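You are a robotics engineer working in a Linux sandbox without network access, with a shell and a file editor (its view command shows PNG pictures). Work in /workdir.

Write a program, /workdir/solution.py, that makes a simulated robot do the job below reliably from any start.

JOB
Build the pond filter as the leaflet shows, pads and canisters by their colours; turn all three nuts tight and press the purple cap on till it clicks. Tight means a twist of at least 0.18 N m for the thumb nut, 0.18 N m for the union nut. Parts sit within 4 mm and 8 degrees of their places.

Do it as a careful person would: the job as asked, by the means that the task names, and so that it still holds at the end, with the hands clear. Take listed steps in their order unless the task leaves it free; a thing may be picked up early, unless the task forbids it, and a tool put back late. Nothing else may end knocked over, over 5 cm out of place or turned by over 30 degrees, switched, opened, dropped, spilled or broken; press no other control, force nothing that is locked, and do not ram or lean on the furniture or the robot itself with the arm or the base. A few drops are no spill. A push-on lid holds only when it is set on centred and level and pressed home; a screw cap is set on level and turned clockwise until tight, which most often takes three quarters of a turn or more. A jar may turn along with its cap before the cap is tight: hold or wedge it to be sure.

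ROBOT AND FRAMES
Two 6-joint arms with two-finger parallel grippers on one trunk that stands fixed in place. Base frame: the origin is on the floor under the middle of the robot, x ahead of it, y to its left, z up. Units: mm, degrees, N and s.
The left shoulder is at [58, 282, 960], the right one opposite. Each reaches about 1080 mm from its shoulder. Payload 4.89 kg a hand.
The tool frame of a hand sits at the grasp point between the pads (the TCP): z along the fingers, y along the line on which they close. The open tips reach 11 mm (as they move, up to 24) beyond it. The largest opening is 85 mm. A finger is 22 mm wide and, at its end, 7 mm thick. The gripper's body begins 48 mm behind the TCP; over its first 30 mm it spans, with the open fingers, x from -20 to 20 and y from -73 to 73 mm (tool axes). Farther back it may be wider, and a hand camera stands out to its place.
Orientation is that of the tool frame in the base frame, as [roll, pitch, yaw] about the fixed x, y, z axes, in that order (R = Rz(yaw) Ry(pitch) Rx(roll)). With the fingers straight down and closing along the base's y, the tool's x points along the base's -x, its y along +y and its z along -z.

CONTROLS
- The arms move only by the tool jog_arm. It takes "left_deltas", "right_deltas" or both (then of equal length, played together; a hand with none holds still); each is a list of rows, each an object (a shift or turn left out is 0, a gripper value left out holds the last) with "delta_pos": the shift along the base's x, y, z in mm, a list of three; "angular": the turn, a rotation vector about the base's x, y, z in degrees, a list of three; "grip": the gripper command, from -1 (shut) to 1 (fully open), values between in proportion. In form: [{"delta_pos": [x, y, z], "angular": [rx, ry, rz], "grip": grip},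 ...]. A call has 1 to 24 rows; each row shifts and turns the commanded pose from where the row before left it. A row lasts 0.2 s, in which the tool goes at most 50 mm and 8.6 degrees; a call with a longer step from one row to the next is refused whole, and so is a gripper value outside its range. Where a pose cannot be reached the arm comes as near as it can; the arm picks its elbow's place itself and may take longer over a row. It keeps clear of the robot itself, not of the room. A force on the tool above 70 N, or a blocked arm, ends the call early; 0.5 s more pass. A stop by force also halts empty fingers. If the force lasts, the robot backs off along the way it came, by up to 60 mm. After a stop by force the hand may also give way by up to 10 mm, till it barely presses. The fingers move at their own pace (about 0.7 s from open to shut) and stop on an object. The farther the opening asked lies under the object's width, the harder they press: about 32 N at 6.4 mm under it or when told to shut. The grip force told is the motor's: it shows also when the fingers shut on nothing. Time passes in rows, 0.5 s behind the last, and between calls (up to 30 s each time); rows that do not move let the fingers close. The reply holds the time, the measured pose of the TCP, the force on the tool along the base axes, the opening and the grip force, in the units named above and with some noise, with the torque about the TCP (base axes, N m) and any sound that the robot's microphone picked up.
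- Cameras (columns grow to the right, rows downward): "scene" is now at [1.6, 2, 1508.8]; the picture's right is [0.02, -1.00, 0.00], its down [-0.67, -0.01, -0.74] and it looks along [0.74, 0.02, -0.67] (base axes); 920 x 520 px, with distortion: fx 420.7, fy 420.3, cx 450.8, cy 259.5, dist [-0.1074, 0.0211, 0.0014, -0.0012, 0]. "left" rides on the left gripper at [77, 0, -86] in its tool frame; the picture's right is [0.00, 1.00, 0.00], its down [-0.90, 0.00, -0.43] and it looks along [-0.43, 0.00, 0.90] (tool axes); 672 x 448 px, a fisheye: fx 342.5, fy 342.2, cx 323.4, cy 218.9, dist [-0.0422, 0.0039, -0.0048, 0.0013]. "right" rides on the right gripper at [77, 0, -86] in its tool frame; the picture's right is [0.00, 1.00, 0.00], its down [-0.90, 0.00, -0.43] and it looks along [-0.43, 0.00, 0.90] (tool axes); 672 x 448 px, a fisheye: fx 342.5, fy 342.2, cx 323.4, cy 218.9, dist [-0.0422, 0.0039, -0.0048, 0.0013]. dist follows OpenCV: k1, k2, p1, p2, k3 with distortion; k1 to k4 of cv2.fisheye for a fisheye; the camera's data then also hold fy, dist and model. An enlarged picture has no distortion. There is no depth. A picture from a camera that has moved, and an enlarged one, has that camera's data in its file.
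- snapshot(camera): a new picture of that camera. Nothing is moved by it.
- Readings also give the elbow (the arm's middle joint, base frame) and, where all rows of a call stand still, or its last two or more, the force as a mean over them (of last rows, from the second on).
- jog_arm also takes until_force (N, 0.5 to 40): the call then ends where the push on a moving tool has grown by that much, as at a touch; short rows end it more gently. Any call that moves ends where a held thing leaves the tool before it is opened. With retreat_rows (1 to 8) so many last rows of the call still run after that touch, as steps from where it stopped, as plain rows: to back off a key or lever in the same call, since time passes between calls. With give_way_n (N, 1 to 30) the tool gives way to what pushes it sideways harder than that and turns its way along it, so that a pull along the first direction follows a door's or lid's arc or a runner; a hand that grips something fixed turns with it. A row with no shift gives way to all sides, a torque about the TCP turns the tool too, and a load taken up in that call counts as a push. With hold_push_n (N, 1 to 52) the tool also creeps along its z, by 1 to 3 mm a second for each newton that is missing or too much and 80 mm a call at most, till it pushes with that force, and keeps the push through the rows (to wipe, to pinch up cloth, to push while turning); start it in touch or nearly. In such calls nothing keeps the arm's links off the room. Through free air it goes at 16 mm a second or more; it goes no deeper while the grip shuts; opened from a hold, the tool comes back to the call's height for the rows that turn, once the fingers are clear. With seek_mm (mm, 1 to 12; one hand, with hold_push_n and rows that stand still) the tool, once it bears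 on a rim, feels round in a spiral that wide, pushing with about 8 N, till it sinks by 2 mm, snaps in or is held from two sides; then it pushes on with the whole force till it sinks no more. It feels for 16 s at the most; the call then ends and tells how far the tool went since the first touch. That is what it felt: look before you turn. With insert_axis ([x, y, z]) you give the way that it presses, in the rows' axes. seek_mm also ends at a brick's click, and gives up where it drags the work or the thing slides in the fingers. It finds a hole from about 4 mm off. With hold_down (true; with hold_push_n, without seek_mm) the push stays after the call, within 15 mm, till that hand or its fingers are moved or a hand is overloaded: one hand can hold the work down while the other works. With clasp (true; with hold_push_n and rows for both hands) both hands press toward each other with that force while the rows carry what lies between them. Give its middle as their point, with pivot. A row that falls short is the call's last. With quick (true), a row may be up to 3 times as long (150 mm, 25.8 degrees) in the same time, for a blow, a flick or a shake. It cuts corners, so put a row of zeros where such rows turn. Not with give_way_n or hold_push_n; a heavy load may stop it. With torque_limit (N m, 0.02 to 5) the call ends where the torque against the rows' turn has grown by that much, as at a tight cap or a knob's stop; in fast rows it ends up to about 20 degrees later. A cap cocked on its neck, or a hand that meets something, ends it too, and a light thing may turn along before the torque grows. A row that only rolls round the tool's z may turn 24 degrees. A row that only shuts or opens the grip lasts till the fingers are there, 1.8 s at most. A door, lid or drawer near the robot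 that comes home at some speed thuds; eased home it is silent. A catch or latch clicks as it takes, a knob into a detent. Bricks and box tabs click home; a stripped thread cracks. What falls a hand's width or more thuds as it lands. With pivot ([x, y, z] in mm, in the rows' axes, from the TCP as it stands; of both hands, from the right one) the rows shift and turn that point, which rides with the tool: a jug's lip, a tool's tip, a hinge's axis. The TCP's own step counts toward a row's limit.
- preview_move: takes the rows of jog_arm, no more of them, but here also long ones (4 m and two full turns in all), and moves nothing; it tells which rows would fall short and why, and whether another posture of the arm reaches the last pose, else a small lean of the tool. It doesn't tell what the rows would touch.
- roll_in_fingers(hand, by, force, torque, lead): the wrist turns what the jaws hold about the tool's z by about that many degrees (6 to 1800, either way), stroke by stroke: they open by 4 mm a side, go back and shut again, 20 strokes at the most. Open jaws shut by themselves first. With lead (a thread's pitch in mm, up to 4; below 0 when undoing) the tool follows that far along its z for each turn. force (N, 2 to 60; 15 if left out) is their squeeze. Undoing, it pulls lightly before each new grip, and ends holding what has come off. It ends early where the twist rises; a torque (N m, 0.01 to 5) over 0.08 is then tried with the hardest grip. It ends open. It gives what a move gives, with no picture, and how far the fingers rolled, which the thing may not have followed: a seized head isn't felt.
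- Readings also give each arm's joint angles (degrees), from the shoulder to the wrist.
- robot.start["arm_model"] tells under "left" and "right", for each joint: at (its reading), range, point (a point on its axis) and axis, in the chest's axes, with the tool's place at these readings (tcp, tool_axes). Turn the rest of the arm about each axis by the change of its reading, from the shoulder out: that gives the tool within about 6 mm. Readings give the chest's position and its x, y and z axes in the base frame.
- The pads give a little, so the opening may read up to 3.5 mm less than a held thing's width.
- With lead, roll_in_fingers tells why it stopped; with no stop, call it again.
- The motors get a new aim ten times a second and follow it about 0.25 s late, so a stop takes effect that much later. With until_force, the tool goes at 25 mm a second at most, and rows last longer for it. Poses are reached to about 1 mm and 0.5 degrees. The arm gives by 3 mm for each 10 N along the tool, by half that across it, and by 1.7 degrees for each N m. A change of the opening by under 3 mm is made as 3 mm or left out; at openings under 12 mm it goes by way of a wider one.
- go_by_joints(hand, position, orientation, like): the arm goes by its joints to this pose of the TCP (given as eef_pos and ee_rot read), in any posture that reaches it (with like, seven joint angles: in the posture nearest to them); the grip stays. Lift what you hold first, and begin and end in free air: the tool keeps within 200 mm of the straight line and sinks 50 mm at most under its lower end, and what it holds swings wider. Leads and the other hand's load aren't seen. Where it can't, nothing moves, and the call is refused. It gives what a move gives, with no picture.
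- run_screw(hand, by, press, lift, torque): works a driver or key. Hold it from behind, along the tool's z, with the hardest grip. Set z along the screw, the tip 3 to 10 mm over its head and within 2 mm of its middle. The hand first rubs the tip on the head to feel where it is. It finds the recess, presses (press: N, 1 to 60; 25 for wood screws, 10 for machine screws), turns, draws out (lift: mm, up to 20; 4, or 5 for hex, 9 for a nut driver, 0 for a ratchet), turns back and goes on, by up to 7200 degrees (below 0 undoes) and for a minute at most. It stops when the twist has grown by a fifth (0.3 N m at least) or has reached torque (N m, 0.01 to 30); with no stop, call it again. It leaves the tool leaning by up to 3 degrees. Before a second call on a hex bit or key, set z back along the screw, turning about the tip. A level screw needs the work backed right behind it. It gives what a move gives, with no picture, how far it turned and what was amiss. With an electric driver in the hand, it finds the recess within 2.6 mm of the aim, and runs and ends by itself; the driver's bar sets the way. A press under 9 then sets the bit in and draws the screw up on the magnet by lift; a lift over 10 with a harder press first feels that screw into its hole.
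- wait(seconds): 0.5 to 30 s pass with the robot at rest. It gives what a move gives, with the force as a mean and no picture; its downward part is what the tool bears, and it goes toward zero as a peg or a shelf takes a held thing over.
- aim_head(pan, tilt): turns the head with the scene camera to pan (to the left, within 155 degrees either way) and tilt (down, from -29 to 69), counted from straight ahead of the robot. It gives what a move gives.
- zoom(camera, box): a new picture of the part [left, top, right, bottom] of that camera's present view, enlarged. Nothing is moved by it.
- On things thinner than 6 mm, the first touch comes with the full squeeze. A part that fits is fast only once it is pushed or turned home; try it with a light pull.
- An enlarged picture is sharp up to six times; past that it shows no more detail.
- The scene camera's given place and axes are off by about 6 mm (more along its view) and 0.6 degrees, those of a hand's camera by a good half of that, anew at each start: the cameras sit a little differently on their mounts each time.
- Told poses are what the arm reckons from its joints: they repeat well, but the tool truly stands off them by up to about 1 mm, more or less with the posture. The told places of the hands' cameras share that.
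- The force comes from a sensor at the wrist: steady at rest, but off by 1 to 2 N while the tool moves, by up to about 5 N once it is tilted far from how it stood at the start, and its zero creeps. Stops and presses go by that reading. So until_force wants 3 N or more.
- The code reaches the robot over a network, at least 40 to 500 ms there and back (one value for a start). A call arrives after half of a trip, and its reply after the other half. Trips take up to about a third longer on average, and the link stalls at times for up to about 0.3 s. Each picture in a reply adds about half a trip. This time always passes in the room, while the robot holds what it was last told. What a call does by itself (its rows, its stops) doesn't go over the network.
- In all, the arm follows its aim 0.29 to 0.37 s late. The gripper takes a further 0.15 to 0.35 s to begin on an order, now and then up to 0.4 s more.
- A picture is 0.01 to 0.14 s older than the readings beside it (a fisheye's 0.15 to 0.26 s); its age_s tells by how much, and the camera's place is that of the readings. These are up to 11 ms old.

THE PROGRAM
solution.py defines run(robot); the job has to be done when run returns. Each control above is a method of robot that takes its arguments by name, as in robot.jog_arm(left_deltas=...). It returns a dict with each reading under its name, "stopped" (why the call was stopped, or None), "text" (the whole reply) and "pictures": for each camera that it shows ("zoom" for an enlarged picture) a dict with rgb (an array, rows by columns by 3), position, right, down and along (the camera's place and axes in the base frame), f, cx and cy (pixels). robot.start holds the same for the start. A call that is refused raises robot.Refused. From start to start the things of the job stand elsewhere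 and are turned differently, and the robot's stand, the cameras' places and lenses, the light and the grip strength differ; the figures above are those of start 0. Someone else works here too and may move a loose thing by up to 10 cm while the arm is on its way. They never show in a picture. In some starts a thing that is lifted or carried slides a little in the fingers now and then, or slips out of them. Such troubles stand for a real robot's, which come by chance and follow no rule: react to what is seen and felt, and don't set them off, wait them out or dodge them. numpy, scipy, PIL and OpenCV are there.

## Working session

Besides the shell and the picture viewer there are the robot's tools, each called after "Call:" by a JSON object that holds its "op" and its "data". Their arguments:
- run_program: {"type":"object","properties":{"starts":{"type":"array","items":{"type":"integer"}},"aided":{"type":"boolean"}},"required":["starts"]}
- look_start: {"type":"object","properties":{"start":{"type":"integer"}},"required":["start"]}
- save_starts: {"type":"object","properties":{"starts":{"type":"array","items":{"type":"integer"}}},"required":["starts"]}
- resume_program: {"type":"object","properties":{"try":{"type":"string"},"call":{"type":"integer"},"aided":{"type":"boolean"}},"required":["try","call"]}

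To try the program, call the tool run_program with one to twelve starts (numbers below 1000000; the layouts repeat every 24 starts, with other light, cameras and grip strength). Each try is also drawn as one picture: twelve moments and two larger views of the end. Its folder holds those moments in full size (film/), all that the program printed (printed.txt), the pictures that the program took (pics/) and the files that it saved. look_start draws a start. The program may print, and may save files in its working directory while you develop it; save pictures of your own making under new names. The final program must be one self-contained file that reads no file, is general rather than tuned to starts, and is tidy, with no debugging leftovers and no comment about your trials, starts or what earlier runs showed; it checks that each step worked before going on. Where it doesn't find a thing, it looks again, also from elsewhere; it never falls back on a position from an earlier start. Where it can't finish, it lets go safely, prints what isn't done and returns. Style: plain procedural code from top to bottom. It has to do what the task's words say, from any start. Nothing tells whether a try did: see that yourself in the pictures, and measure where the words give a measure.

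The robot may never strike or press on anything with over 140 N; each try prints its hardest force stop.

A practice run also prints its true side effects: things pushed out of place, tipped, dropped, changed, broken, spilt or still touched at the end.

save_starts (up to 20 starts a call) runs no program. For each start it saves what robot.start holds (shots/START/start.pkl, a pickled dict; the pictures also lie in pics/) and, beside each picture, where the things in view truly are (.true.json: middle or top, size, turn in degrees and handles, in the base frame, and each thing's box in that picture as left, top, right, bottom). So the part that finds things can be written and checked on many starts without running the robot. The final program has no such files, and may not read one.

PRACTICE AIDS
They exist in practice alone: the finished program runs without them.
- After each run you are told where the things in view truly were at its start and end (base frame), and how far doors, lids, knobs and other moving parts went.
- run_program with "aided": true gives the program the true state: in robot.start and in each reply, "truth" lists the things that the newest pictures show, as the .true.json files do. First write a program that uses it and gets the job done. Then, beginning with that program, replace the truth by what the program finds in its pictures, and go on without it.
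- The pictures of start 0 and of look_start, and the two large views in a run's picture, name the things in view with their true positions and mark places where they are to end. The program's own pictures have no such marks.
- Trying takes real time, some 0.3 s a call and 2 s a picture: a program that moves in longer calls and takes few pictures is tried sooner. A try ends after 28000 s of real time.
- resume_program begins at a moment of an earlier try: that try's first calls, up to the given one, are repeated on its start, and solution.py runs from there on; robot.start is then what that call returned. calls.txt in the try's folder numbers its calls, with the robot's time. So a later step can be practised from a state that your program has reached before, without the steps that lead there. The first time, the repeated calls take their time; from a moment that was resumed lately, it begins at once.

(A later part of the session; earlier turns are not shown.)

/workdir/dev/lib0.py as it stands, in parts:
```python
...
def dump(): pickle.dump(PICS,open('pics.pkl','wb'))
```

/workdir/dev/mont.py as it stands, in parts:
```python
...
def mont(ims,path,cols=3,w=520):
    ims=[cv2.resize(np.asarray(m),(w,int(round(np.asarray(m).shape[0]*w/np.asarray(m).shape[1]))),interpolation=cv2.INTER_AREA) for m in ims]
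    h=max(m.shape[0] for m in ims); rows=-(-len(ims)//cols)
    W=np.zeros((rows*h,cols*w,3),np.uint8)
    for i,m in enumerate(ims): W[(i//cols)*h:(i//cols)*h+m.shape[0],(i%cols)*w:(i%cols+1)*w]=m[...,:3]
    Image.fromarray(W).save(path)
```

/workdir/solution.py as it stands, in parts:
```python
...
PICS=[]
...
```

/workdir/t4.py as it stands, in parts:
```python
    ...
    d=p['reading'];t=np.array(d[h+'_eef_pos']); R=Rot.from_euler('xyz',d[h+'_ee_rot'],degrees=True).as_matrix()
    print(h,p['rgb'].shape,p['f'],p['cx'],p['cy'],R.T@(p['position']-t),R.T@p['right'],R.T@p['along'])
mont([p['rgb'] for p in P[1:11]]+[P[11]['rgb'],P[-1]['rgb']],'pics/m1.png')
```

```bash
cd /workdir; cat > dev/vis0.py <<'E'
import numpy as np, cv2
from scipy.spatial.transform import Rotation as Rot
def rv(v): return Rot.from_rotvec(np.asarray(v,float),degrees=True).as_matrix()
def unrv(R): return Rot.from_matrix(R[:3,:3]).as_rotvec(degrees=True)
def frame(p=(0,0,0),a=(0,0,0)):
    T=np.eye(4); T[:3,:3]=rv(a); T[:3,3]=p; return T
inv=np.linalg.inv
def carry(T,P): return np.asarray(P,float)@T[:3,:3].T+T[:3,3]
def block(x0,x1,y0,y1,z0,z1):
    lo=np.minimum([x0,y0,z0],[x1,y1,z1]).astype(float); hi=np.maximum([x0,y0,z0],[x1,y1,z1]).astype(float)
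    V=np.array([[x,y,z] for x in(lo[0],hi[0]) for y in(lo[1],hi[1]) for z in(lo[2],hi[2])])
    flat=[b for b,k in((4,0),(2,1),(1,2)) if lo[k]==hi[k]]
    lines=[(V[i],V[i|b]) for b in(1,2,4) if b not in flat for i in range(8) if not i&b and not any(i&f for f in flat)]
    return dict(lines=lines,corners=V,normals=np.vstack([np.eye(3),-np.eye(3)]),offsets=np.r_[hi,-lo])
def drum(r0,r1,z0,z1,x=0,y=0):
    a=np.arange(24)*np.pi/12; U=np.c_[np.cos(a),np.sin(a),0*a]
    V=np.vstack([U*r0+[x,y,z0],U*r1+[x,y,z1]])
    N=U+[0,0,(r0-r1)/max(z1-z0,1e-6)]; N/=np.linalg.norm(N,axis=1)[:,None]
    return dict(round=(r0,r1,z0,z1,x,y),corners=V,normals=np.vstack([N,[0,0,1],[0,0,-1]]),offsets=np.r_[(N*V[:24]).sum(1)-.009*max(r0,r1),z1,-z0])
def outline(model,eye,step):
    P=[];D=[];I=[]
    for k,s in enumerate(model):
        lines=s.get('lines',[])
        if 'round' in s:
            r0,r1,z0,z1,x,y=s['round']
            for r,z in ([(r0,z0),(r1,z1)] if z1>z0 else [(r0,z0)]):
                n=max(10,int(6.2832*r/step+.37)); a=np.arange(n)*2*np.pi/n
                P.append(np.c_[x+r*np.cos(a),y+r*np.sin(a),z+0*a]); D.append(np.c_[-np.sin(a),np.cos(a),0*a]); I+= [k]*n
            if z1>z0:
                e=eye-[x,y,0]; c=np.clip((r0+(r1-r0)*(e[2]-z0)/(z1-z0))/np.hypot(*e[:2]),-1,1)
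                for a in np.arctan2(e[1],e[0])+np.arccos(c)*np.array([1,-1]):
                    u=np.array([np.cos(a),np.sin(a),0]); lines=lines+[(u*r0+[x,y,z0],u*r1+[x,y,z1])]
        for a,b in lines:
            L=np.linalg.norm(b-a); n=max(1,int(L/step+.37))
            P.append(a+np.outer((np.arange(n)+.5)/n,b-a)); D.append(np.tile((b-a)/L,(n,1))); I+=[k]*n
    return np.vstack(P),np.vstack(D),np.array(I)
def hidden(P,eye,model):
    out=np.zeros(len(P),bool)
    for s in model:
        a=P@s['normals'].T-s['offsets']+.1; b=s['normals']@eye-s['offsets']+.1
        t=a/(a-b+1e-12)
        enter=np.where(a>b,t,0).max(1).clip(0); leave=np.where(a<=b,t,1).min(1).clip(None,1)
        out|=enter<leave
    return out
def pixels(v,Q): return Q[...,:2]/np.maximum(Q[...,2:],1)*v['f']+[v['cx'],v['cy']]
def view(p):
    T=np.eye(4); T[:3,:3]=Rot.from_matrix(np.array([p['right'],p['down'],p['along']]).T).as_matrix(); T[:3,3]=p['position']
    v=dict(p); v['told']=T; v['soft']=cv2.GaussianBlur(np.log(p['rgb'].astype(np.float32)+40),(0,0),1.0); return v
def edges(v,uv,n,w,sw=None):
    s=np.arange(-w-2,w+2.01,.5); t=np.c_[-n[:,1],n[:,0]]
    prof=0
    for k in(-2,0,2):
        M=(uv[:,None]+k*t[:,None]+s[None,:,None]*n[:,None]).astype(np.float32)
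        prof=prof+cv2.remap(v['soft'],M[...,0],M[...,1],cv2.INTER_CUBIC,borderMode=cv2.BORDER_REPLICATE)/3
    g=np.linalg.norm(prof[:,2:]-prof[:,:-2],axis=2); s=s[2:-2]
    c=g[:,1:-1]; peak=(c>=g[:,:-2])&(c>g[:,2:])&(c>.02)
    sc=peak*np.sqrt(c)*np.exp(-.5*(s/(sw or w*.7))**2)
    j=sc.argmax(1); i=np.arange(len(j)); a,b,c=g[i,j],g[i,j+1],g[i,j+2]
    return s[j]+.25*(a-c)/np.minimum(a-2*b+c,-1e-9),np.where(sc[i,j]>0,b,0)
def tipz(w): return 24-57.15+np.sqrt(57.15**2-(w/2-5.6)**2)
def gripper(w):
    t=tipz(w); G=[block(-22,22,-75,75,-78,-46)]
    for s in(1,-1): G+=[block(-13,13,s*(w/2-2),s*(w/2+9),t-39,t+2),block(-16,16,s*(w/2-8),s*(w/2+26),-50,t-36),block(-22,22,s*5,s*(w/2+40),-50,t-48)]
    return G
MOUNT=frame([76.75,0,-85.9]); MOUNT[:3,:3]=np.array([[0,1,0],[-.90278,0,-.4301],[-.4301,0,.90278]]).T
def gfit(terms,par,sig,ws,step=3,verbose=True,draw=None):
    """terms: (view, fn(par)->model, fn(par)->camera-from-object)."""
    names=list(sig); p0=dict(par); par=dict(par)
    class Spy(dict):
        def __getitem__(s,k): s.used.add(k); return dict.__getitem__(s,k)
    for w in ws:
        H=np.diag([1/sig[k]**2 for k in names]); g=H@np.array([p0[k]-par[k] for k in names]); info=[]
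        for v,mf,tf in terms:
            sm=Spy(par); sm.used=set(); m=mf(sm); st=Spy(par); st.used=set(); T=tf(st); eye=inv(T)[:3,3]
            P,D,I=outline(m,eye,step); Q=carry(T,P); uv=pixels(v,Q); hh,ww=v['rgb'].shape[:2]
            ok=(Q[:,2]>20)&(uv>6).all(1)&(uv<[ww-7,hh-7]).all(1); ok[ok]=~hidden(P[ok],eye,m)
            for om,oT in v.get('occ',[]): ok[ok]=~hidden(carry(inv(oT),Q[ok]),inv(oT)[:3,3],om)
            if ok.sum()<5: info.append(None); continue
            uv=uv[ok]; t=pixels(v,carry(T,P[ok]+.1*D[ok]))-uv; t/=np.linalg.norm(t,axis=1)[:,None]+1e-12; n=np.c_[t[:,1],-t[:,0]]
            mm=Q[ok,2]/v['f']; wp=max(2,int(round(w/np.median(mm))))
            d,b=edges(v,uv,n,wp)
            W=np.minimum(b/.08,1)/(1+(d/max(.3*wp,.5))**2)/(1+(.3/mm)**2)*v.get('weight',1)*.3
            J=np.zeros((len(d),len(names)))
            for i,k in enumerate(names):
                if k in sm.used or k in st.used:
                    q=dict(par); q[k]+=1e-4
                    P2=outline(mf(q),eye,step)[0] if k in sm.used else P
                    if len(P2)==len(P): J[:,i]=((pixels(v,carry(tf(q),P2[ok]))-uv)*n).sum(1)/1e-4
            H+=J.T@(J*W[:,None]); g+=J.T@(W*d); info.append((uv,n,d,b,mm,I[ok]))
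        dx=np.linalg.solve(H,g)
        for k,e in zip(names,dx): par[k]+=e
        if verbose: print(w,' '.join('-' if i is None else '%.2f'%np.median(abs(i[2]*i[4])[i[3]>0]) for i in info))
    return par,dict(zip(names,np.sqrt(np.diag(inv(H))))),info
def overlay(v,infos,k=2):
    im=cv2.resize(v['rgb'],None,fx=k,fy=k,interpolation=cv2.INTER_CUBIC)
    for i in infos:
        if i is None: continue
        for (x,y),d,b in zip(i[0],i[2],i[3]): cv2.circle(im,(int(((x+.5)*k-.5)*16),int(((y+.5)*k-.5)*16)),16,(0,255,0) if b>0 and abs(d)<.8 else (255,255,0) if b>0 else (255,0,0),-1,cv2.LINE_AA,4)
    return im
E
cat > dev/f1.py <<'E'
import sys,pickle; sys.path.insert(0,'dev')
from vis0 import *; from mont import mont
from PIL import Image
P=[view(p) for p in pickle.load(open('runs/003_start0/pics.pkl','rb')) if 'dist' not in p]
par=dict(L=125,W=64,lh=32.5,lt=4,le=157,ltw=16,sy=142,lhr=4.3,iy=83.5,ir=13,iri=9.5,ih=47,uy=-92,ur=16,uri=12.5,uh=44.5,hw=7,hl=35,hh=58,
 a0=-53,a1=-33,ay0=65.5,ay1=101.5,ay2=-74,ay3=-110,bh=65.5,wt=3.5,bt=6,sr=3,sh=81,fl=4,px=30,py0=100,py1=64,pr=3,ph=22,rx=37.5,ry=-93,rr=22.5,rri=20.5,rh=12,bl=100,bl0=16.5,bl1=51,bl2=40)
dims=list(par)
def lid(p):
    m=[block(-p['W'],p['W'],-p['L'],p['L'],0,p['lh']),block(-p['hw'],p['hw'],-p['hl'],p['hl'],p['lh'],p['hh']),
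      drum(p['ir'],p['ir'],p['lh'],p['ih'],0,p['iy']),drum(p['iri'],p['iri'],p['ih'],p['ih'],0,p['iy']),drum(p['ur'],p['ur'],p['lh'],p['uh'],0,p['uy']),drum(p['uri'],p['uri'],p['uh'],p['uh'],0,p['uy']),
      block(p['a0'],p['a1'],p['ay0'],p['ay1'],p['lh'],p['lh']),block(p['a0'],p['a1'],p['ay2'],p['ay3'],p['lh'],p['lh'])]
    for s in(1,-1): m+=[block(-p['ltw'],p['ltw'],s*p['L'],s*p['le'],0,p['lt']),drum(p['lhr'],p['lhr'],p['lt'],p['lt'],0,s*p['sy'])]
    return m
def box(p):
    W,L,h,t=p['W'],p['L'],p['bh'],p['wt']
    def mute(b): b['lines']=[]; return b
    def wire(b): b['offsets']=b['offsets']-500; return b
    m=[wire(block(-W,W,-L,L,0,h)),block(t-W,W-t,t-L,L-t,h,h),block(-W,-W,-p['bl'],p['bl2'],p['bl0'],p['bl1']),block(-W,-W,p['bl2'],p['bl'],p['bl0'],p['bl1']),mute(block(-W,W,-L,L,0,p['fl']))]
    for s in(1,-1):
        m+=[mute(block(s*W,s*(W-t),-L,L,0,h)),mute(block(-W,W,s*L,s*(L-t),0,h)),block(-p['ltw'],p['ltw'],s*L,s*p['le'],h-p['bt'],h),drum(p['sr'],p['sr'],h,p['sh'],0,s*p['sy']),
           drum(p['rr'],p['rr'],p['rh'],p['rh'],s*p['rx'],p['ry']),drum(p['rri'],p['rri'],p['rh'],p['rh'],s*p['rx'],p['ry'])]
        m+=[drum(p['pr'],p['pr'],p['fl'],p['ph'],s*p['px'],p[k]) for k in('py0','py1')]
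    return m
sig={}
for c,(a,b) in dict(left=(3,.4),right=(3,.4),scene=(8,.8)).items():
    for i in range(6): par[c+str(i)]=0.; sig[c+str(i)]=a if i<3 else b
for o,x in(('lid',715),('box',886)):
    for k,e,s in(('x',x,10),('y',0,10),('a',0,3)): par[o+k]=e; sig[o+k]=s
par['z']=740; sig['z']=1
def cam(v,p): c=v['cam']; e=[p[c+str(i)] for i in range(6)]; return v['told']@frame(e[:3],e[3:])
def terms(V): return [(v,f,(lambda p,v=v,o=o:inv(cam(v,p))@frame([p[o+'x'],p[o+'y'],p['z']],[0,0,p[o+'a']]))) for v in V for o,f in(('lid',lid),('box',box))]
for v in P:
    if v['cam']!='scene': v['occ']=[(gripper(v['reading'][v['cam']+'_width']),inv(MOUNT))]
if __name__=='__main__':
    par['scene3']=.85; par['scene4']=-.58
    par,sd,info=gfit(terms(P),par,sig,[8,6,4,3,2],step=5)
    sig.update({k:2 for k in dims})
    par,sd,info=gfit(terms(P),par,sig,[2,1.5,1,1,.7],step=3)
    print(' '.join(f'{k}={par[k]:.2f}({sd[k]:.2f})' for k in par))
    pickle.dump(par,open('dev/par1.pkl','wb'))
    mont([overlay(P[i],info[2*i:2*i+2]) for i in(11,15)],'pics/m1.png',2,1000)
E
time python3 dev/f1.py
```

```text
8 2.01 1.39 1.45 3.27 1.00 3.14 1.78 1.64 2.37 2.77 3.32 2.21 2.22 3.34 1.24 1.96 1.46 3.71 1.00 2.82 4.02 0.36 1.53 3.18 1.14 3.71 3.29 1.16 5.02 1.20 2.54 2.32 1.91 2.32 3.56 0.77 4.11 1.16
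6 0.89 0.82 1.10 2.34 0.96 1.72 1.07 1.15 1.59 1.67 2.55 1.74 1.60 2.51 0.91 1.49 1.03 1.81 1.21 1.31 2.26 0.32 1.04 2.68 0.83 2.89 1.89 0.98 2.88 0.84 1.89 1.69 1.42 1.79 2.38 0.59 2.19 0.12
4 0.42 0.66 0.97 1.73 0.75 1.29 0.81 0.87 1.09 1.15 1.95 0.92 1.17 1.40 0.76 0.99 0.66 0.84 0.80 0.35 1.31 0.51 0.74 1.82 0.61 2.22 1.13 0.73 1.28 0.46 1.29 1.02 0.90 1.15 1.63 0.39 1.12 0.32
3 0.32 0.58 0.92 1.36 0.67 1.26 0.75 0.63 0.82 0.94 1.42 0.78 0.96 1.30 0.80 0.71 0.61 0.54 0.70 0.19 0.90 0.59 0.59 1.66 0.51 1.79 0.98 0.56 0.63 0.45 1.08 0.74 0.70 0.90 1.14 0.29 0.86 0.35
2 0.29 0.51 0.94 1.19 0.63 1.27 0.71 0.54 0.71 0.95 1.14 0.73 0.76 0.96 0.75 0.59 0.58 0.37 0.56 0.18 0.62 0.58 0.53 1.37 0.45 1.59 0.81 0.44 0.47 0.40 0.96 0.52 0.57 0.64 0.86 0.17 0.64 0.37
2 0.29 0.48 0.94 1.09 0.62 1.32 0.68 0.52 0.63 0.92 0.95 0.85 0.67 0.89 0.76 0.60 0.56 0.35 0.57 0.19 0.63 0.57 0.51 1.19 0.45 1.50 0.81 0.44 0.59 0.38 0.91 0.50 0.56 0.61 0.79 0.16 0.67 0.37
1.5 0.20 0.27 0.84 0.79 0.46 1.03 0.63 0.42 0.53 0.73 0.69 0.76 0.49 0.66 0.74 0.52 0.47 0.14 0.48 0.23 0.68 0.33 0.44 0.88 0.35 1.15 0.73 0.39 0.70 0.31 0.87 0.38 0.46 0.51 0.64 0.11 0.57 0.21
1 0.15 0.20 0.73 0.68 0.36 0.86 0.54 0.38 0.38 0.66 0.48 0.65 0.44 0.60 0.69 0.47 0.44 0.21 0.47 0.19 0.54 0.30 0.36 0.73 0.31 1.05 0.64 0.34 0.72 0.27 0.84 0.40 0.40 0.41 0.58 0.21 0.48 0.22
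1 0.13 0.16 0.63 0.51 0.36 0.68 0.48 0.38 0.31 0.66 0.39 0.59 0.41 0.55 0.62 0.40 0.39 0.24 0.43 0.16 0.46 0.24 0.34 0.57 0.31 0.93 0.64 0.32 0.68 0.28 0.77 0.39 0.35 0.39 0.51 0.23 0.39 0.15
0.7 0.14 0.13 0.53 0.39 0.37 0.50 0.44 0.43 0.28 0.59 0.29 0.51 0.40 0.45 0.58 0.40 0.37 0.23 0.37 0.16 0.39 0.19 0.32 0.44 0.33 0.84 0.60 0.33 0.58 0.29 0.73 0.36 0.35 0.39 0.47 0.19 0.33 0.10
L=124.07(0.05) W=64.02(0.03) lh=32.70(0.14) lt=4.69(0.21) le=156.88(0.11) ltw=15.88(0.06) sy=141.44(0.12) lhr=3.75(0.14) iy=83.17(0.10) ir=12.54(0.06) iri=8.96(0.09) ih=45.70(0.22) uy=-91.86(0.10) ur=15.96(0.07) uri=12.46(0.09) uh=42.95(0.21) hw=7.16(0.05) hl=34.45(0.11) hh=56.52(0.19) a0=-54.03(0.11) a1=-33.75(0.10) ay0=64.85(0.18) ay1=101.31(0.19) ay2=-74.25(0.23) ay3=-110.41(0.23) bh=65.62(0.13) wt=3.97(0.04) bt=8.41(0.30) sr=2.88(0.08) sh=80.94(0.35) fl=4.18(0.51) px=30.02(0.09) py0=100.97(0.13) py1=64.99(0.11) pr=3.15(0.06) ph=21.55(0.31) rx=37.77(0.09) ry=-92.93(0.11) rr=22.27(0.08) rri=20.93(0.09) rh=11.87(0.20) bl=99.78(0.17) bl0=17.37(0.16) bl1=51.81(0.16) bl2=39.87(0.13) left0=2.39(0.14) left1=-1.90(0.14) left2=-2.30(0.11) left3=-0.12(0.03) left4=-0.25(0.03) left5=-0.19(0.02) right0=-0.75(0.14) right1=2.55(0.13) right2=2.47(0.11) right3=-0.32(0.02) right4=0.16(0.03) right5=0.16(0.02) scene0=-2.92(1.17) scene1=-5.61(0.98) scene2=7.76(0.60) scene3=0.62(0.05) scene4=-0.42(0.06) scene5=0.05(0.03) lidx=714.85(0.03) lidy=0.02(0.05) lida=-0.04(0.02) boxx=889.75(0.04) boxy=-0.14(0.05) boxa=-0.04(0.02) z=739.59(0.18)
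real	0m12.872s
user	0m22.523s
sys	0m0.212s
```

View /workdir/pics/m1.png

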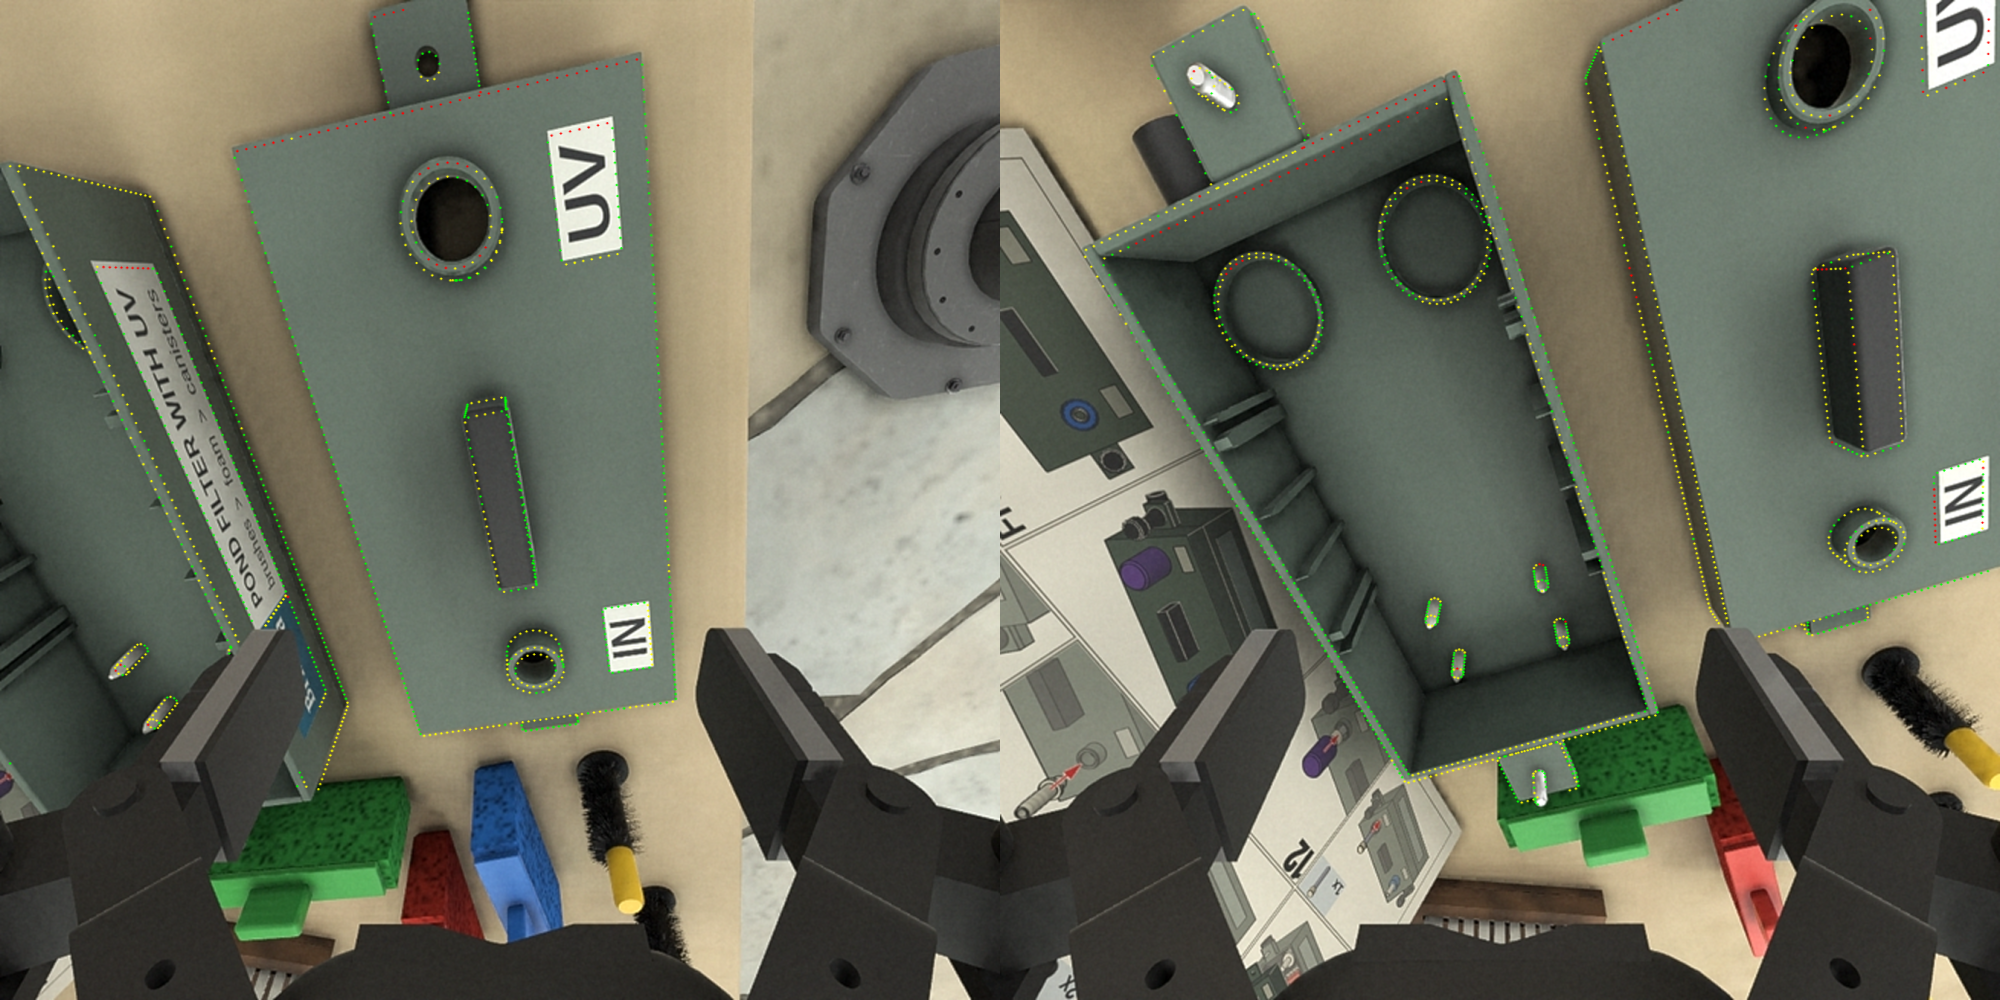

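```bash
cd /workdir; cat > dev/f2.py <<'E'
import os; os.environ['OPENBLAS_NUM_THREADS']='1'
from f1 import *
import f1
par=pickle.load(open('dev/par1.pkl','rb'))
sig.update({k:2 for k in dims})
par,sd,info=gfit(terms(P),par,sig,[4,4,4,3,3,3,3,2,2,2,2,1.5,1.5,1,1],step=4,verbose=False)
par,sd,info=gfit(terms(P),par,sig,[1],step=4)
print(' '.join(f'{k}={par[k]:.2f}' for k in par))
pickle.dump(par,open('dev/par2.pkl','wb'))
# per view nuisance
for i,v in enumerate(P):
    v['i']=i
    for j in range(6): par[f'v{i}_{j}']=0.; sig[f'v{i}_{j}']=.5 if j<3 else .1
def cam2(v,p):
    c=v['cam']; e=[p[c+str(i)] for i in range(6)]; n=[p[f"v{v['i']}_{j}"] for j in range(6)]
    T=v['told'].copy(); T[:3,3]+=n[:3]; T[:3,:3]=rv(n[3:])@T[:3,:3]
    return T@frame(e[:3],e[3:])
f1.cam=cam2
par,sd,info=gfit(terms(P),par,sig,[2,2,2,1.5,1,1,1],step=4)
print(' '.join(f'{k}={par[k]:.2f}' for k in par if k[0]!='v'))
for i,v in enumerate(P): print(v['cam'],[round(float(par[f'v{i}_{j}']),2) for j in range(6)])
pickle.dump(par,open('dev/par3.pkl','wb'))
E
time python3 dev/f2.py
```

```text
1 0.14 0.13 0.30 0.20 0.35 0.18 0.66 0.96 0.32 0.41 0.17 0.30 0.48 0.41 0.62 0.65 0.31 0.10 0.19 0.10 0.22 0.11 0.29 0.10 0.33 0.34 0.45 0.27 0.18 0.19 0.49 0.31 0.40 0.26 0.19 0.07 0.20 0.09
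L=123.81 W=63.91 lh=32.61 lt=4.68 le=156.73 ltw=15.75 sy=141.18 lhr=3.63 iy=82.94 ir=12.23 iri=8.94 ih=45.15 uy=-92.00 ur=15.90 uri=12.32 uh=42.21 hw=7.23 hl=34.18 hh=56.27 a0=-54.07 a1=-33.70 ay0=64.98 ay1=101.32 ay2=-73.98 ay3=-110.36 bh=65.32 wt=4.00 bt=8.63 sr=2.51 sh=82.19 fl=10.42 px=29.87 py0=100.78 py1=64.85 pr=3.13 ph=23.28 rx=38.25 ry=-92.61 rr=22.27 rri=22.27 rh=11.32 bl=100.04 bl0=17.01 bl1=51.42 bl2=39.72 left0=2.32 left1=-2.19 left2=-2.67 left3=-0.22 left4=-0.28 left5=-0.17 right0=-0.12 right1=2.90 right2=2.56 right3=-0.35 right4=-0.01 right5=0.13 scene0=-3.77 scene1=-5.55 scene2=9.29 scene3=0.65 scene4=-0.36 scene5=0.05 lidx=714.95 lidy=-0.14 lida=-0.04 boxx=889.86 boxy=-0.41 boxa=-0.04 z=740.42
2 0.14 0.13 0.30 0.20 0.36 0.19 0.68 0.97 0.35 0.44 0.17 0.31 0.49 0.42 0.66 0.66 0.31 0.12 0.19 0.10 0.22 0.10 0.29 0.10 0.32 0.33 0.47 0.28 0.18 0.19 0.50 0.31 0.40 0.26 0.19 0.06 0.21 0.09
2 0.15 0.13 0.20 0.19 0.22 0.14 0.25 0.32 0.24 0.32 0.18 0.24 0.33 0.33 0.38 0.38 0.19 0.10 0.19 0.11 0.12 0.09 0.17 0.09 0.17 0.10 0.29 0.22 0.15 0.16 0.29 0.25 0.28 0.22 0.16 0.09 0.24 0.12
2 0.16 0.14 0.16 0.17 0.17 0.15 0.16 0.15 0.21 0.26 0.19 0.21 0.31 0.34 0.26 0.24 0.16 0.10 0.19 0.12 0.12 0.09 0.13 0.08 0.14 0.08 0.26 0.20 0.14 0.15 0.20 0.24 0.24 0.21 0.16 0.10 0.24 0.13
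1.5 0.16 0.14 0.16 0.17 0.14 0.15 0.14 0.14 0.22 0.23 0.19 0.20 0.26 0.30 0.22 0.23 0.15 0.09 0.19 0.12 0.13 0.10 0.13 0.09 0.15 0.08 0.26 0.19 0.14 0.15 0.18 0.21 0.22 0.20 0.15 0.09 0.24 0.14
1 0.16 0.14 0.16 0.16 0.15 0.14 0.14 0.14 0.22 0.22 0.18 0.19 0.24 0.25 0.22 0.23 0.15 0.09 0.18 0.12 0.12 0.10 0.13 0.08 0.14 0.07 0.25 0.18 0.14 0.15 0.17 0.20 0.22 0.20 0.15 0.10 0.24 0.13
1 0.16 0.13 0.16 0.16 0.15 0.16 0.14 0.14 0.21 0.23 0.19 0.19 0.24 0.24 0.21 0.22 0.14 0.09 0.18 0.11 0.12 0.09 0.13 0.09 0.14 0.07 0.26 0.18 0.14 0.15 0.16 0.19 0.22 0.19 0.16 0.08 0.25 0.13
1 0.15 0.13 0.16 0.16 0.15 0.16 0.14 0.15 0.20 0.22 0.19 0.19 0.24 0.22 0.21 0.22 0.15 0.09 0.18 0.10 0.12 0.09 0.13 0.09 0.14 0.07 0.25 0.18 0.14 0.15 0.17 0.18 0.21 0.19 0.16 0.08 0.25 0.13
L=123.84 W=63.92 lh=32.66 lt=4.75 le=156.62 ltw=15.77 sy=141.27 lhr=3.70 iy=82.99 ir=12.28 iri=8.94 ih=45.10 uy=-92.05 ur=15.95 uri=12.64 uh=42.08 hw=7.16 hl=33.85 hh=56.11 a0=-54.21 a1=-33.86 ay0=64.90 ay1=101.30 ay2=-73.95 ay3=-110.32 bh=65.43 wt=3.89 bt=8.62 sr=2.68 sh=82.08 fl=11.31 px=29.95 py0=100.79 py1=64.92 pr=3.16 ph=23.55 rx=38.04 ry=-92.32 rr=22.38 rri=22.38 rh=11.74 bl=100.16 bl0=16.96 bl1=51.39 bl2=39.97 left0=1.27 left1=-2.71 left2=-2.88 left3=-0.30 left4=-0.09 left5=-0.09 right0=0.56 right1=2.92 right2=2.53 right3=-0.35 right4=-0.12 right5=0.13 scene0=-2.53 scene1=-5.03 scene2=9.08 scene3=0.67 scene4=-0.43 scene5=0.07 lidx=714.93 lidy=-0.12 lida=-0.06 boxx=889.87 boxy=-0.27 boxa=-0.09 z=740.29
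scene [-0.0, -0.0, -0.0, 0.0, -0.0, 0.0]
left [-0.03, -0.34, 0.04, -0.03, -0.01, -0.02]
left [-0.18, -0.49, -0.01, -0.06, -0.01, 0.0]
left [0.69, -0.18, 0.09, -0.04, -0.08, 0.03]
left [0.0, -0.3, -0.22, -0.03, -0.05, 0.01]
left [0.26, -0.29, 0.03, -0.01, -0.01, 0.01]
left [-0.35, -0.42, 0.1, -0.09, 0.0, -0.0]
left [0.41, -0.45, 0.11, -0.04, -0.11, 0.01]
left [0.0, -0.17, -0.04, -0.03, 0.01, -0.03]
left [-0.1, -0.09, -0.01, -0.03, 0.03, 0.01]
right [-0.06, 0.23, -0.14, 0.03, -0.0, 0.0]
right [0.18, 0.57, -0.29, 0.02, -0.02, 0.02]
right [-0.41, 0.56, 0.24, 0.02, 0.05, 0.02]
right [-0.09, 0.23, -0.07, 0.03, -0.02, -0.01]
right [-0.11, 0.13, 0.24, 0.02, 0.01, 0.01]
right [0.18, 0.61, -0.13, 0.01, -0.05, -0.02]
right [-0.42, 0.34, 0.19, 0.03, -0.0, -0.01]
right [0.04, 0.04, -0.05, -0.0, 0.0, -0.02]
right [0.0, 0.02, -0.03, -0.0, 0.01, 0.01]
real	0m44.727s
user	0m44.402s
sys	0m0.211s
```

```bash
cd /workdir; cat > dev/f3.py <<'E'
import os,sys; os.environ['OPENBLAS_NUM_THREADS']='1'
from f1 import *
import f1
np.set_printoptions(precision=2,suppress=True,linewidth=200)
par=pickle.load(open('dev/par3.pkl','rb')); par={k:v for k,v in par.items() if k[0]!='v'}
par['fl']=4; par['rri']=20.5; par['rr']=23
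sig.update({k:2 for k in dims if k not in('fl',)})
mode=sys.argv[1]
for v in P:
    h=v['cam']
    if h!='scene':
        T=np.eye(4); T[:3,3]=v['reading'][h+'_eef_pos']; T[:3,:3]=Rot.from_euler('xyz',v['reading'][h+'_ee_rot'],degrees=True).as_matrix()
        U=v['told']@inv(MOUNT)
        if mode=='tcp': v['told']=T@MOUNT; print(h,T[:3,3],U[:3,3]-T[:3,3],unrv(U[:3,:3]@T[:3,:3].T))
for h in('left','right'):
    for j in range(6): par[f'k{h}{j}']=0.; sig[f'k{h}{j}']=1 if j<3 else .2
def cam2(v,p):
    c=v['cam']; e=[p[c+str(i)] for i in range(6)]
    if c=='scene': return v['told']@frame(e[:3],e[3:])
    n=[p[f"k{c}{j}"] for j in range(6)]
    T=v['told']@inv(MOUNT); T[:3,3]+=n[:3]; T[:3,:3]=rv(n[3:])@T[:3,:3]
    return T@MOUNT@frame(e[:3],e[3:])
f1.cam=cam2
par,sd,info=gfit(terms(P),par,sig,[3,3,3,2,2,2,2,1.5,1.5,1,1],step=4,verbose=False)
par,sd,info=gfit(terms(P),par,sig,[1],step=4)
print(' '.join(f'{k}={par[k]:.2f}' for k in par))
pickle.dump(par,open(f'dev/par4{mode}.pkl','wb'))
E
(python3 dev/f3.py cam > /tmp/a.txt &  python3 dev/f3.py tcp > /tmp/b.txt; wait); cat /tmp/a.txt /tmp/b.txt
```

```text
1 0.16 0.13 0.22 0.18 0.25 0.20 0.20 0.19 0.24 0.26 0.18 0.19 0.27 0.22 0.25 0.23 0.15 0.09 0.21 0.30 0.13 0.12 0.12 0.20 0.18 0.10 0.24 0.19 0.14 0.18 0.16 0.18 0.20 0.19 0.20 0.04 0.26 0.11
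L=123.82 W=63.89 lh=32.74 lt=4.81 le=156.57 ltw=15.77 sy=141.24 lhr=3.71 iy=83.05 ir=12.28 iri=8.93 ih=45.20 uy=-91.95 ur=15.93 uri=12.68 uh=42.23 hw=7.15 hl=33.79 hh=56.26 a0=-54.18 a1=-33.84 ay0=64.97 ay1=101.33 ay2=-73.87 ay3=-110.25 bh=65.39 wt=3.91 bt=8.60 sr=2.72 sh=81.97 fl=4.00 px=29.99 py0=100.80 py1=64.94 pr=3.11 ph=23.64 rx=37.70 ry=-92.21 rr=22.37 rri=22.37 rh=12.08 bl=100.12 bl0=16.97 bl1=51.39 bl2=40.07 left0=1.69 left1=-2.81 left2=-2.57 left3=-0.25 left4=-0.05 left5=-0.03 right0=0.19 right1=3.22 right2=2.38 right3=-0.33 right4=-0.14 right5=0.22 scene0=-2.13 scene1=-5.35 scene2=9.25 scene3=0.65 scene4=-0.44 scene5=0.04 lidx=714.85 lidy=-0.38 lida=-0.04 boxx=889.76 boxy=-0.44 boxa=-0.02 z=740.26 kleft0=0.24 kleft1=-0.83 kleft2=0.35 kleft3=-0.11 kleft4=-0.01 kleft5=0.07 kright0=-0.24 kright1=0.84 kright2=-0.32 kright3=-0.11 kright4=-0.00 kright5=0.10
left [714.6  -0.2 899.8] [-0.33  0.6  -0.43] [ 0.12  0.05 -0.09]
left [715.5   0.7 900.2] [-0.29  0.52 -0.26] [ 0.06  0.02 -0.03]
left [715.7  -0.5 900. ] [-0.77  0.22 -0.53] [ 0.02  0.03 -0.14]
left [858.5   0.2 919.2] [-0.5   0.5  -0.36] [ 0.1  -0.03 -0.12]
left [880.2   0.4 899.9] [-0.37  0.32 -0.35] [ 0.07 -0.03 -0.11]
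left [858.7   0.5 919.4] [-0.28  0.54 -0.25] [ 0.08 -0.02 -0.09]
left [859.1  -0.1 919.3] [-0.73  0.44 -0.53] [ 0.07  0.02 -0.08]
left [719.5   0.4 900.3] [-0.46  0.42 -0.37] [ 0.12 -0.   -0.13]
left [600.   -0.3 999.8] [-0.06  0.46 -0.14] [ 0.11  0.01 -0.07]
right [715.    0.6 900.4] [ 0.2  -0.92  0.34] [ 0.11 -0.03 -0.09]
right [715.5  -0.4 899.4] [ 0.21 -0.73  0.96] [ 0.05  0.05 -0.05]
right [715.3   0.8 900. ] [ 0.2  -0.72  0.16] [ 0.06  0.01 -0.14]
right [859.2  -0.3 919.2] [-0.05 -1.01  0.48] [ 0.12 -0.03 -0.09]
right [879.8   0.4 900.1] [-0.   -0.67  0.24] [ 0.12 -0.03 -0.1 ]
right [858.4  -0.8 919.5] [-0.03 -0.69  0.49] [ 0.11 -0.04 -0.09]
right [859.4   0.1 919.9] [-0.1  -0.76  0.32] [ 0.02 -0.01 -0.09]
right [720.7   0.6 900.6] [ 0.16 -0.49  0.24] [ 0.11  0.01 -0.15]
right [599.9  -0.2 999.9] [-0.04 -0.57  0.34] [ 0.05 -0.   -0.14]
1 0.16 0.13 0.22 0.26 0.18 0.20 0.18 0.15 0.21 0.25 0.14 0.20 0.25 0.22 0.24 0.22 0.16 0.10 0.26 0.11 0.17 0.10 0.20 0.14 0.14 0.07 0.26 0.19 0.12 0.17 0.17 0.17 0.22 0.22 0.25 0.15 0.25 0.28
L=123.88 W=63.92 lh=32.70 lt=4.76 le=156.67 ltw=15.79 sy=141.30 lhr=3.72 iy=82.97 ir=12.29 iri=8.92 ih=45.19 uy=-92.03 ur=15.94 uri=12.65 uh=42.21 hw=7.16 hl=33.80 hh=56.23 a0=-54.21 a1=-33.87 ay0=64.90 ay1=101.30 ay2=-73.96 ay3=-110.39 bh=65.41 wt=3.90 bt=8.56 sr=2.73 sh=82.01 fl=4.00 px=30.00 py0=100.87 py1=64.97 pr=3.11 ph=23.65 rx=38.02 ry=-92.32 rr=22.39 rri=22.39 rh=11.76 bl=100.17 bl0=16.98 bl1=51.37 bl2=40.00 left0=1.25 left1=-2.95 left2=-2.19 left3=-0.27 left4=0.00 left5=-0.16 right0=0.30 right1=3.35 right2=2.23 right3=-0.33 right4=-0.18 right5=0.21 scene0=-2.21 scene1=-5.32 scene2=9.03 scene3=0.66 scene4=-0.45 scene5=0.06 lidx=715.08 lidy=-0.09 lida=-0.04 boxx=890.08 boxy=-0.19 boxa=-0.07 z=740.12 kleft0=-0.11 kleft1=-0.23 kleft2=0.28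 kleft3=0.06 kleft4=-0.04 kleft5=-0.16 kright0=0.11 kright1=0.23 kright2=-0.12 kright3=0.02 kright4=0.00 kright5=0.01
```

```bash
cd /workdir
cat > t6.py <<'E'
import sys;sys.path.insert(0,'dev')
from f1 import *
np.set_printoptions(precision=1,suppress=True,linewidth=200)
par=pickle.load(open('dev/par4tcp.pkl','rb')); T=cam(P[0],par); C=T[:3,3]
def bp(K,u,v,z): d=T[:3,:3]@np.array([(u-K[1])/K[0],(v-K[2])/K[0],1]); return C+d*(z-C[2])/d[2]
K=(1626.6,-90.2,237.4)
print('cap',[bp(K,606,112,z) for z in(778,782,786)],bp(K,592,171,740),'union',[bp(K,634,267,z) for z in(756,760)],bp(K,628,303,740),'nut2',bp(K,520,266,753),'nut1',bp(K,505,397,753),'tail',bp(K,491,72,820),'lamp',bp(K,413,59,847))
E
python3 t6.py
```

```text
cap [array([ 976.7, -475. ,  778. ]), array([ 971.4, -472.3,  782. ]), array([ 966.1, -469.7,  786. ])] [ 954.7 -468.9  740. ] union [array([ 832.8, -458.3,  756. ]), array([ 828.4, -455.8,  760. ])] [ 814.2 -453.3  740. ] nut2 [ 835.4 -383.2  753. ] nut1 [ 713.9 -343.6  753. ] tail [ 966.6 -379.3  820. ] lamp [ 943.3 -314.   847. ]
```

```bash
cd /workdir; cat > dev/lib1.py <<'E'
import pickle, time
np.set_printoptions(precision=2,suppress=True,linewidth=200)
S={}; AIM={}; PICS=[]
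DOWN=frame(a=[0,180,0])
def call(name,**k):
    r=getattr(S['robot'],name)(**k)
    if 'left_eef_pos' in r: S['r']=r
    if 'truth' in r: S['truth']=r['truth']
    return r
def pose(h):
    r=S['r']; T=frame(r[h+'_eef_pos']); T[:3,:3]=Rot.from_euler('xyz',r[h+'_ee_rot'],degrees=True).as_matrix(); return T
def init(robot):
    S['robot']=robot; S['r']=robot.start
    if 'left_eef_pos' not in robot.start: call('wait',seconds=.5)
    for h in('left','right'): AIM[h]=pose(h)
def tool(p,yaw=0,lean=0): return frame(p,[0,0,yaw])@frame(a=[0,-lean,0])@DOWN
def up(T,z): return frame([0,0,z])@T
def extra(r): return [l for l in r['text'].split('\n') if not l.startswith(('time:','left_','right_','chest','head pan','left joints','right joints'))]
def move(h,T=None,grip=None,step=45,rest=0,**k):
    T=AIM[h] if T is None else T
    d=T[:3,3]-AIM[h][:3,3]; a=unrv(T[:3,:3]@AIM[h][:3,:3].T)
    n=max(1,int(np.ceil(max(np.linalg.norm(d)/step,np.linalg.norm(a)/8.3))))
    row={'delta_pos':(d/n).tolist(),'angular':(a/n).tolist()}
    if grip is not None: row['grip']=grip/42.5-1
    rows=[row]*n+[{}]*rest; AIM[h]=T
    while rows:
        r=call('jog_arm',**{h+'_deltas':rows[:24]},**k); rows=rows[24:]
        if extra(r): print('   ',extra(r))
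        if r['stopped']: print('   STOP',r['stopped']); AIM[h]=pose(h); break
    return r
def rep(h,t=''):
    r=S['r']; T=pose(h); print(t,r['time'],T[:3,3],'err',T[:3,3]-AIM[h][:3,3],unrv(T[:3,:3]@AIM[h][:3,:3].T),'F',r[h+'_ft_force'],'M',r[h+'_torque'],'w',r[h+'_width'],r[h+'_grip_force'])
def look(cam,X,half,tag=''):
    if cam=='scene':
        p=S.get('scene') or S['robot'].start['pictures']['scene']; Q=np.array([p['right'],p['down'],p['along']])@(np.asarray(X)-p['position'])
        q=Q[:2]/Q[2]; r2=q@q; u=q*(1+p['dist'][0]*r2+p['dist'][1]*r2*r2)*p['f']+[p['cx'],p['cy']]; k=half/Q[2]*p['f']; W,H=920,520
    else:
        Q=carry(inv(pose(cam)@MOUNT),X); r=np.hypot(*Q[:2])+1e-9; t=np.arctan2(r,Q[2]); u=Q[:2]/r*t*(1-.0422*t*t)*342.5+[323.4,218.9]; k=np.arctan(half/np.linalg.norm(Q))*342.5; W,H=672,448
    r=call('zoom',camera=cam,box=[int(max(0,u[0]-k)),int(max(0,u[1]-k)),int(min(W,u[0]+k)),int(min(H,u[1]+k))])
    p=r['pictures']['zoom']; p['cam']=cam; p['tag']=tag
    p['reading']={k:v for k,v in S['r'].items() if k not in('pictures','text','truth')}; p['truth']=r.get('truth')
    PICS.append(p); return p
def dump(): pickle.dump(PICS,open('pics.pkl','wb')); print(' '*3000)
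E
cat > dev/e3.py <<'E'
def run(robot):
    init(robot)
    parts=[('left','brush',[724,411,822],0,0,14),('left','pad',[803,292,822],-90,0,12),('left','plate',[970,320,828],-26,8,10),
     ('right','zeolite',[697,-240,822],0,0,16),('right','sleeve',[785,-217,844],0,0,31),('right','lamp',[945,-314,847],0,8,22),('right','tail',[967,-379,820],0,8,16),('right','cap',[971,-473,782],0,5,40),('right','union',[829,-456,759],0,0,38),('right','nut',[725,-345,759],0,0,28)]
    cur=None
    try:
      for h,n,p,yaw,lean,w in parts:
        o='right' if h=='left' else 'left'; s=1 if h=='left' else -1
        if cur!=h:
            move(h,tool([650,350*s,1000])); move(o,tool([680,-60*s,980],90*s,60),grip=85,rest=2); rep(o,'obs'); cur=h
        G=tool(np.array(p)-[0,0,5],yaw,lean)@frame([0,0,-13])
        move(h,up(G,100),grip=w+25,rest=2); look(h,np.array(p)-[0,0,(p[2]-740)/2],70,n+' hover')
        move(h,up(G,25)); move(h,G,step=10,until_force=5); rep(h,n+' down')
        move(h,grip=max(0,w-8)); rep(h,'grip')
        move(h,up(G,110),rest=1); rep(h,'lift')
        H=p[2]-(769 if n=='tail' else 746 if n in('lamp','plate') else 740); half=75 if n in('pad','plate') else max(35,H*.62)
        top=np.array([680,90*s,930+H/2]); c=top-[0,0,H/2]
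        for y2,roll in((0,0),(70*s,0),(0,-45*s)):
            T=frame(c)@frame(a=[roll,0,0])@frame(-c)@tool(top-[0,0,5],y2,lean)@frame([0,0,-13])
            move(h,T,rest=3); look(o,c,half,n+f' side{y2}_{roll}')
            if y2==0 and roll==0: look(h,c,half,n+' own'); rep(h,'show')
        move(h,up(G,110)); move(h,up(G,8),step=25); move(h,up(G,-1),step=5,until_force=4); rep(h,'put')
        move(h,grip=w+15); move(h,up(G,100))
    finally: dump()
E
cat dev/vis0.py dev/lib1.py dev/e3.py > solution.py
```

```text
(no output)
```

Call:
{"op": "run_program", "data": {"starts": [0], "aided": true}}

```text
start 0: the program ran to its end; ended at 307 s after 184 calls; force stops 0; side effects: none; picture: runs/005_start0/film.png
truly, at the start (base frame, mm): filter brush middle [690.0, 200.0, 781.0], turned 145.0 degrees; filter brush middle [724.0, 411.0, 781.0], turned -7.0 degrees; filter brush middle [667.0, 332.0, 781.0], turned -127.0 degrees; filter brush middle [723.0, 510.0, 781.0], turned 141.0 degrees; slotted plate middle [992.0, 363.0, 787.0], turned -116.0 degrees; slotted plate middle [970.0, 320.0, 787.0], turned -116.0 degrees; coarse foam pad middle [747.0, 240.0, 781.0], turned 6.0 degrees; medium foam pad middle [867.0, 191.0, 781.0], turned -93.0 degrees; fine foam pad middle [803.0, 292.0, 781.0], turned 0.0 degrees; zeolite canister middle [697.0, -240.0, 781.0], turned 154.0 degrees; carbon canister middle [718.0, -406.0, 781.0], turned 136.0 degrees; filter lid middle [715.0, 0.0, 769.0], turned -90.0 degrees; quartz sleeve middle [785.0, -217.0, 792.0], turned -72.0 degrees; ultraviolet lamp middle [945.0, -314.0, 796.0], turned -71.0 degrees; hose tail middle [967.0, -379.0, 794.0], turned -71.0 degrees; thumb nut middle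 [713.0, -344.0, 753.0], turned 177.0 degrees
truly, at the end (base frame, mm): filter brush middle [690.0, 200.0, 781.0], turned 145.0 degrees; filter brush middle [724.0, 412.0, 781.0], turned -7.0 degrees; filter brush middle [667.0, 332.0, 781.0], turned -127.0 degrees; filter brush middle [723.0, 510.0, 781.0], turned 141.0 degrees; slotted plate middle [991.0, 361.0, 787.0], turned -116.0 degrees; slotted plate middle [971.0, 319.0, 787.0], turned -116.0 degrees; coarse foam pad middle [747.0, 240.0, 781.0], turned 6.0 degrees; medium foam pad middle [867.0, 191.0, 781.0], turned -93.0 degrees; fine foam pad middle [803.0, 293.0, 781.0], turned 0.0 degrees; zeolite canister middle [697.0, -240.0, 781.0], turned 154.0 degrees; carbon canister middle [718.0, -414.0, 781.0], turned 136.0 degrees; filter lid middle [715.0, 0.0, 769.0], turned -90.0 degrees; quartz sleeve middle [785.0, -216.0, 792.0], turned -75.0 degrees; ultraviolet lamp middle [946.0, -314.0, 796.0], turned -72.0 degrees; hose tail middle [967.0, -378.0, 794.0], turned -70.0 degrees; thumb nut middle [712.0, -347.0, 753.0], turned -104.0 degrees
```

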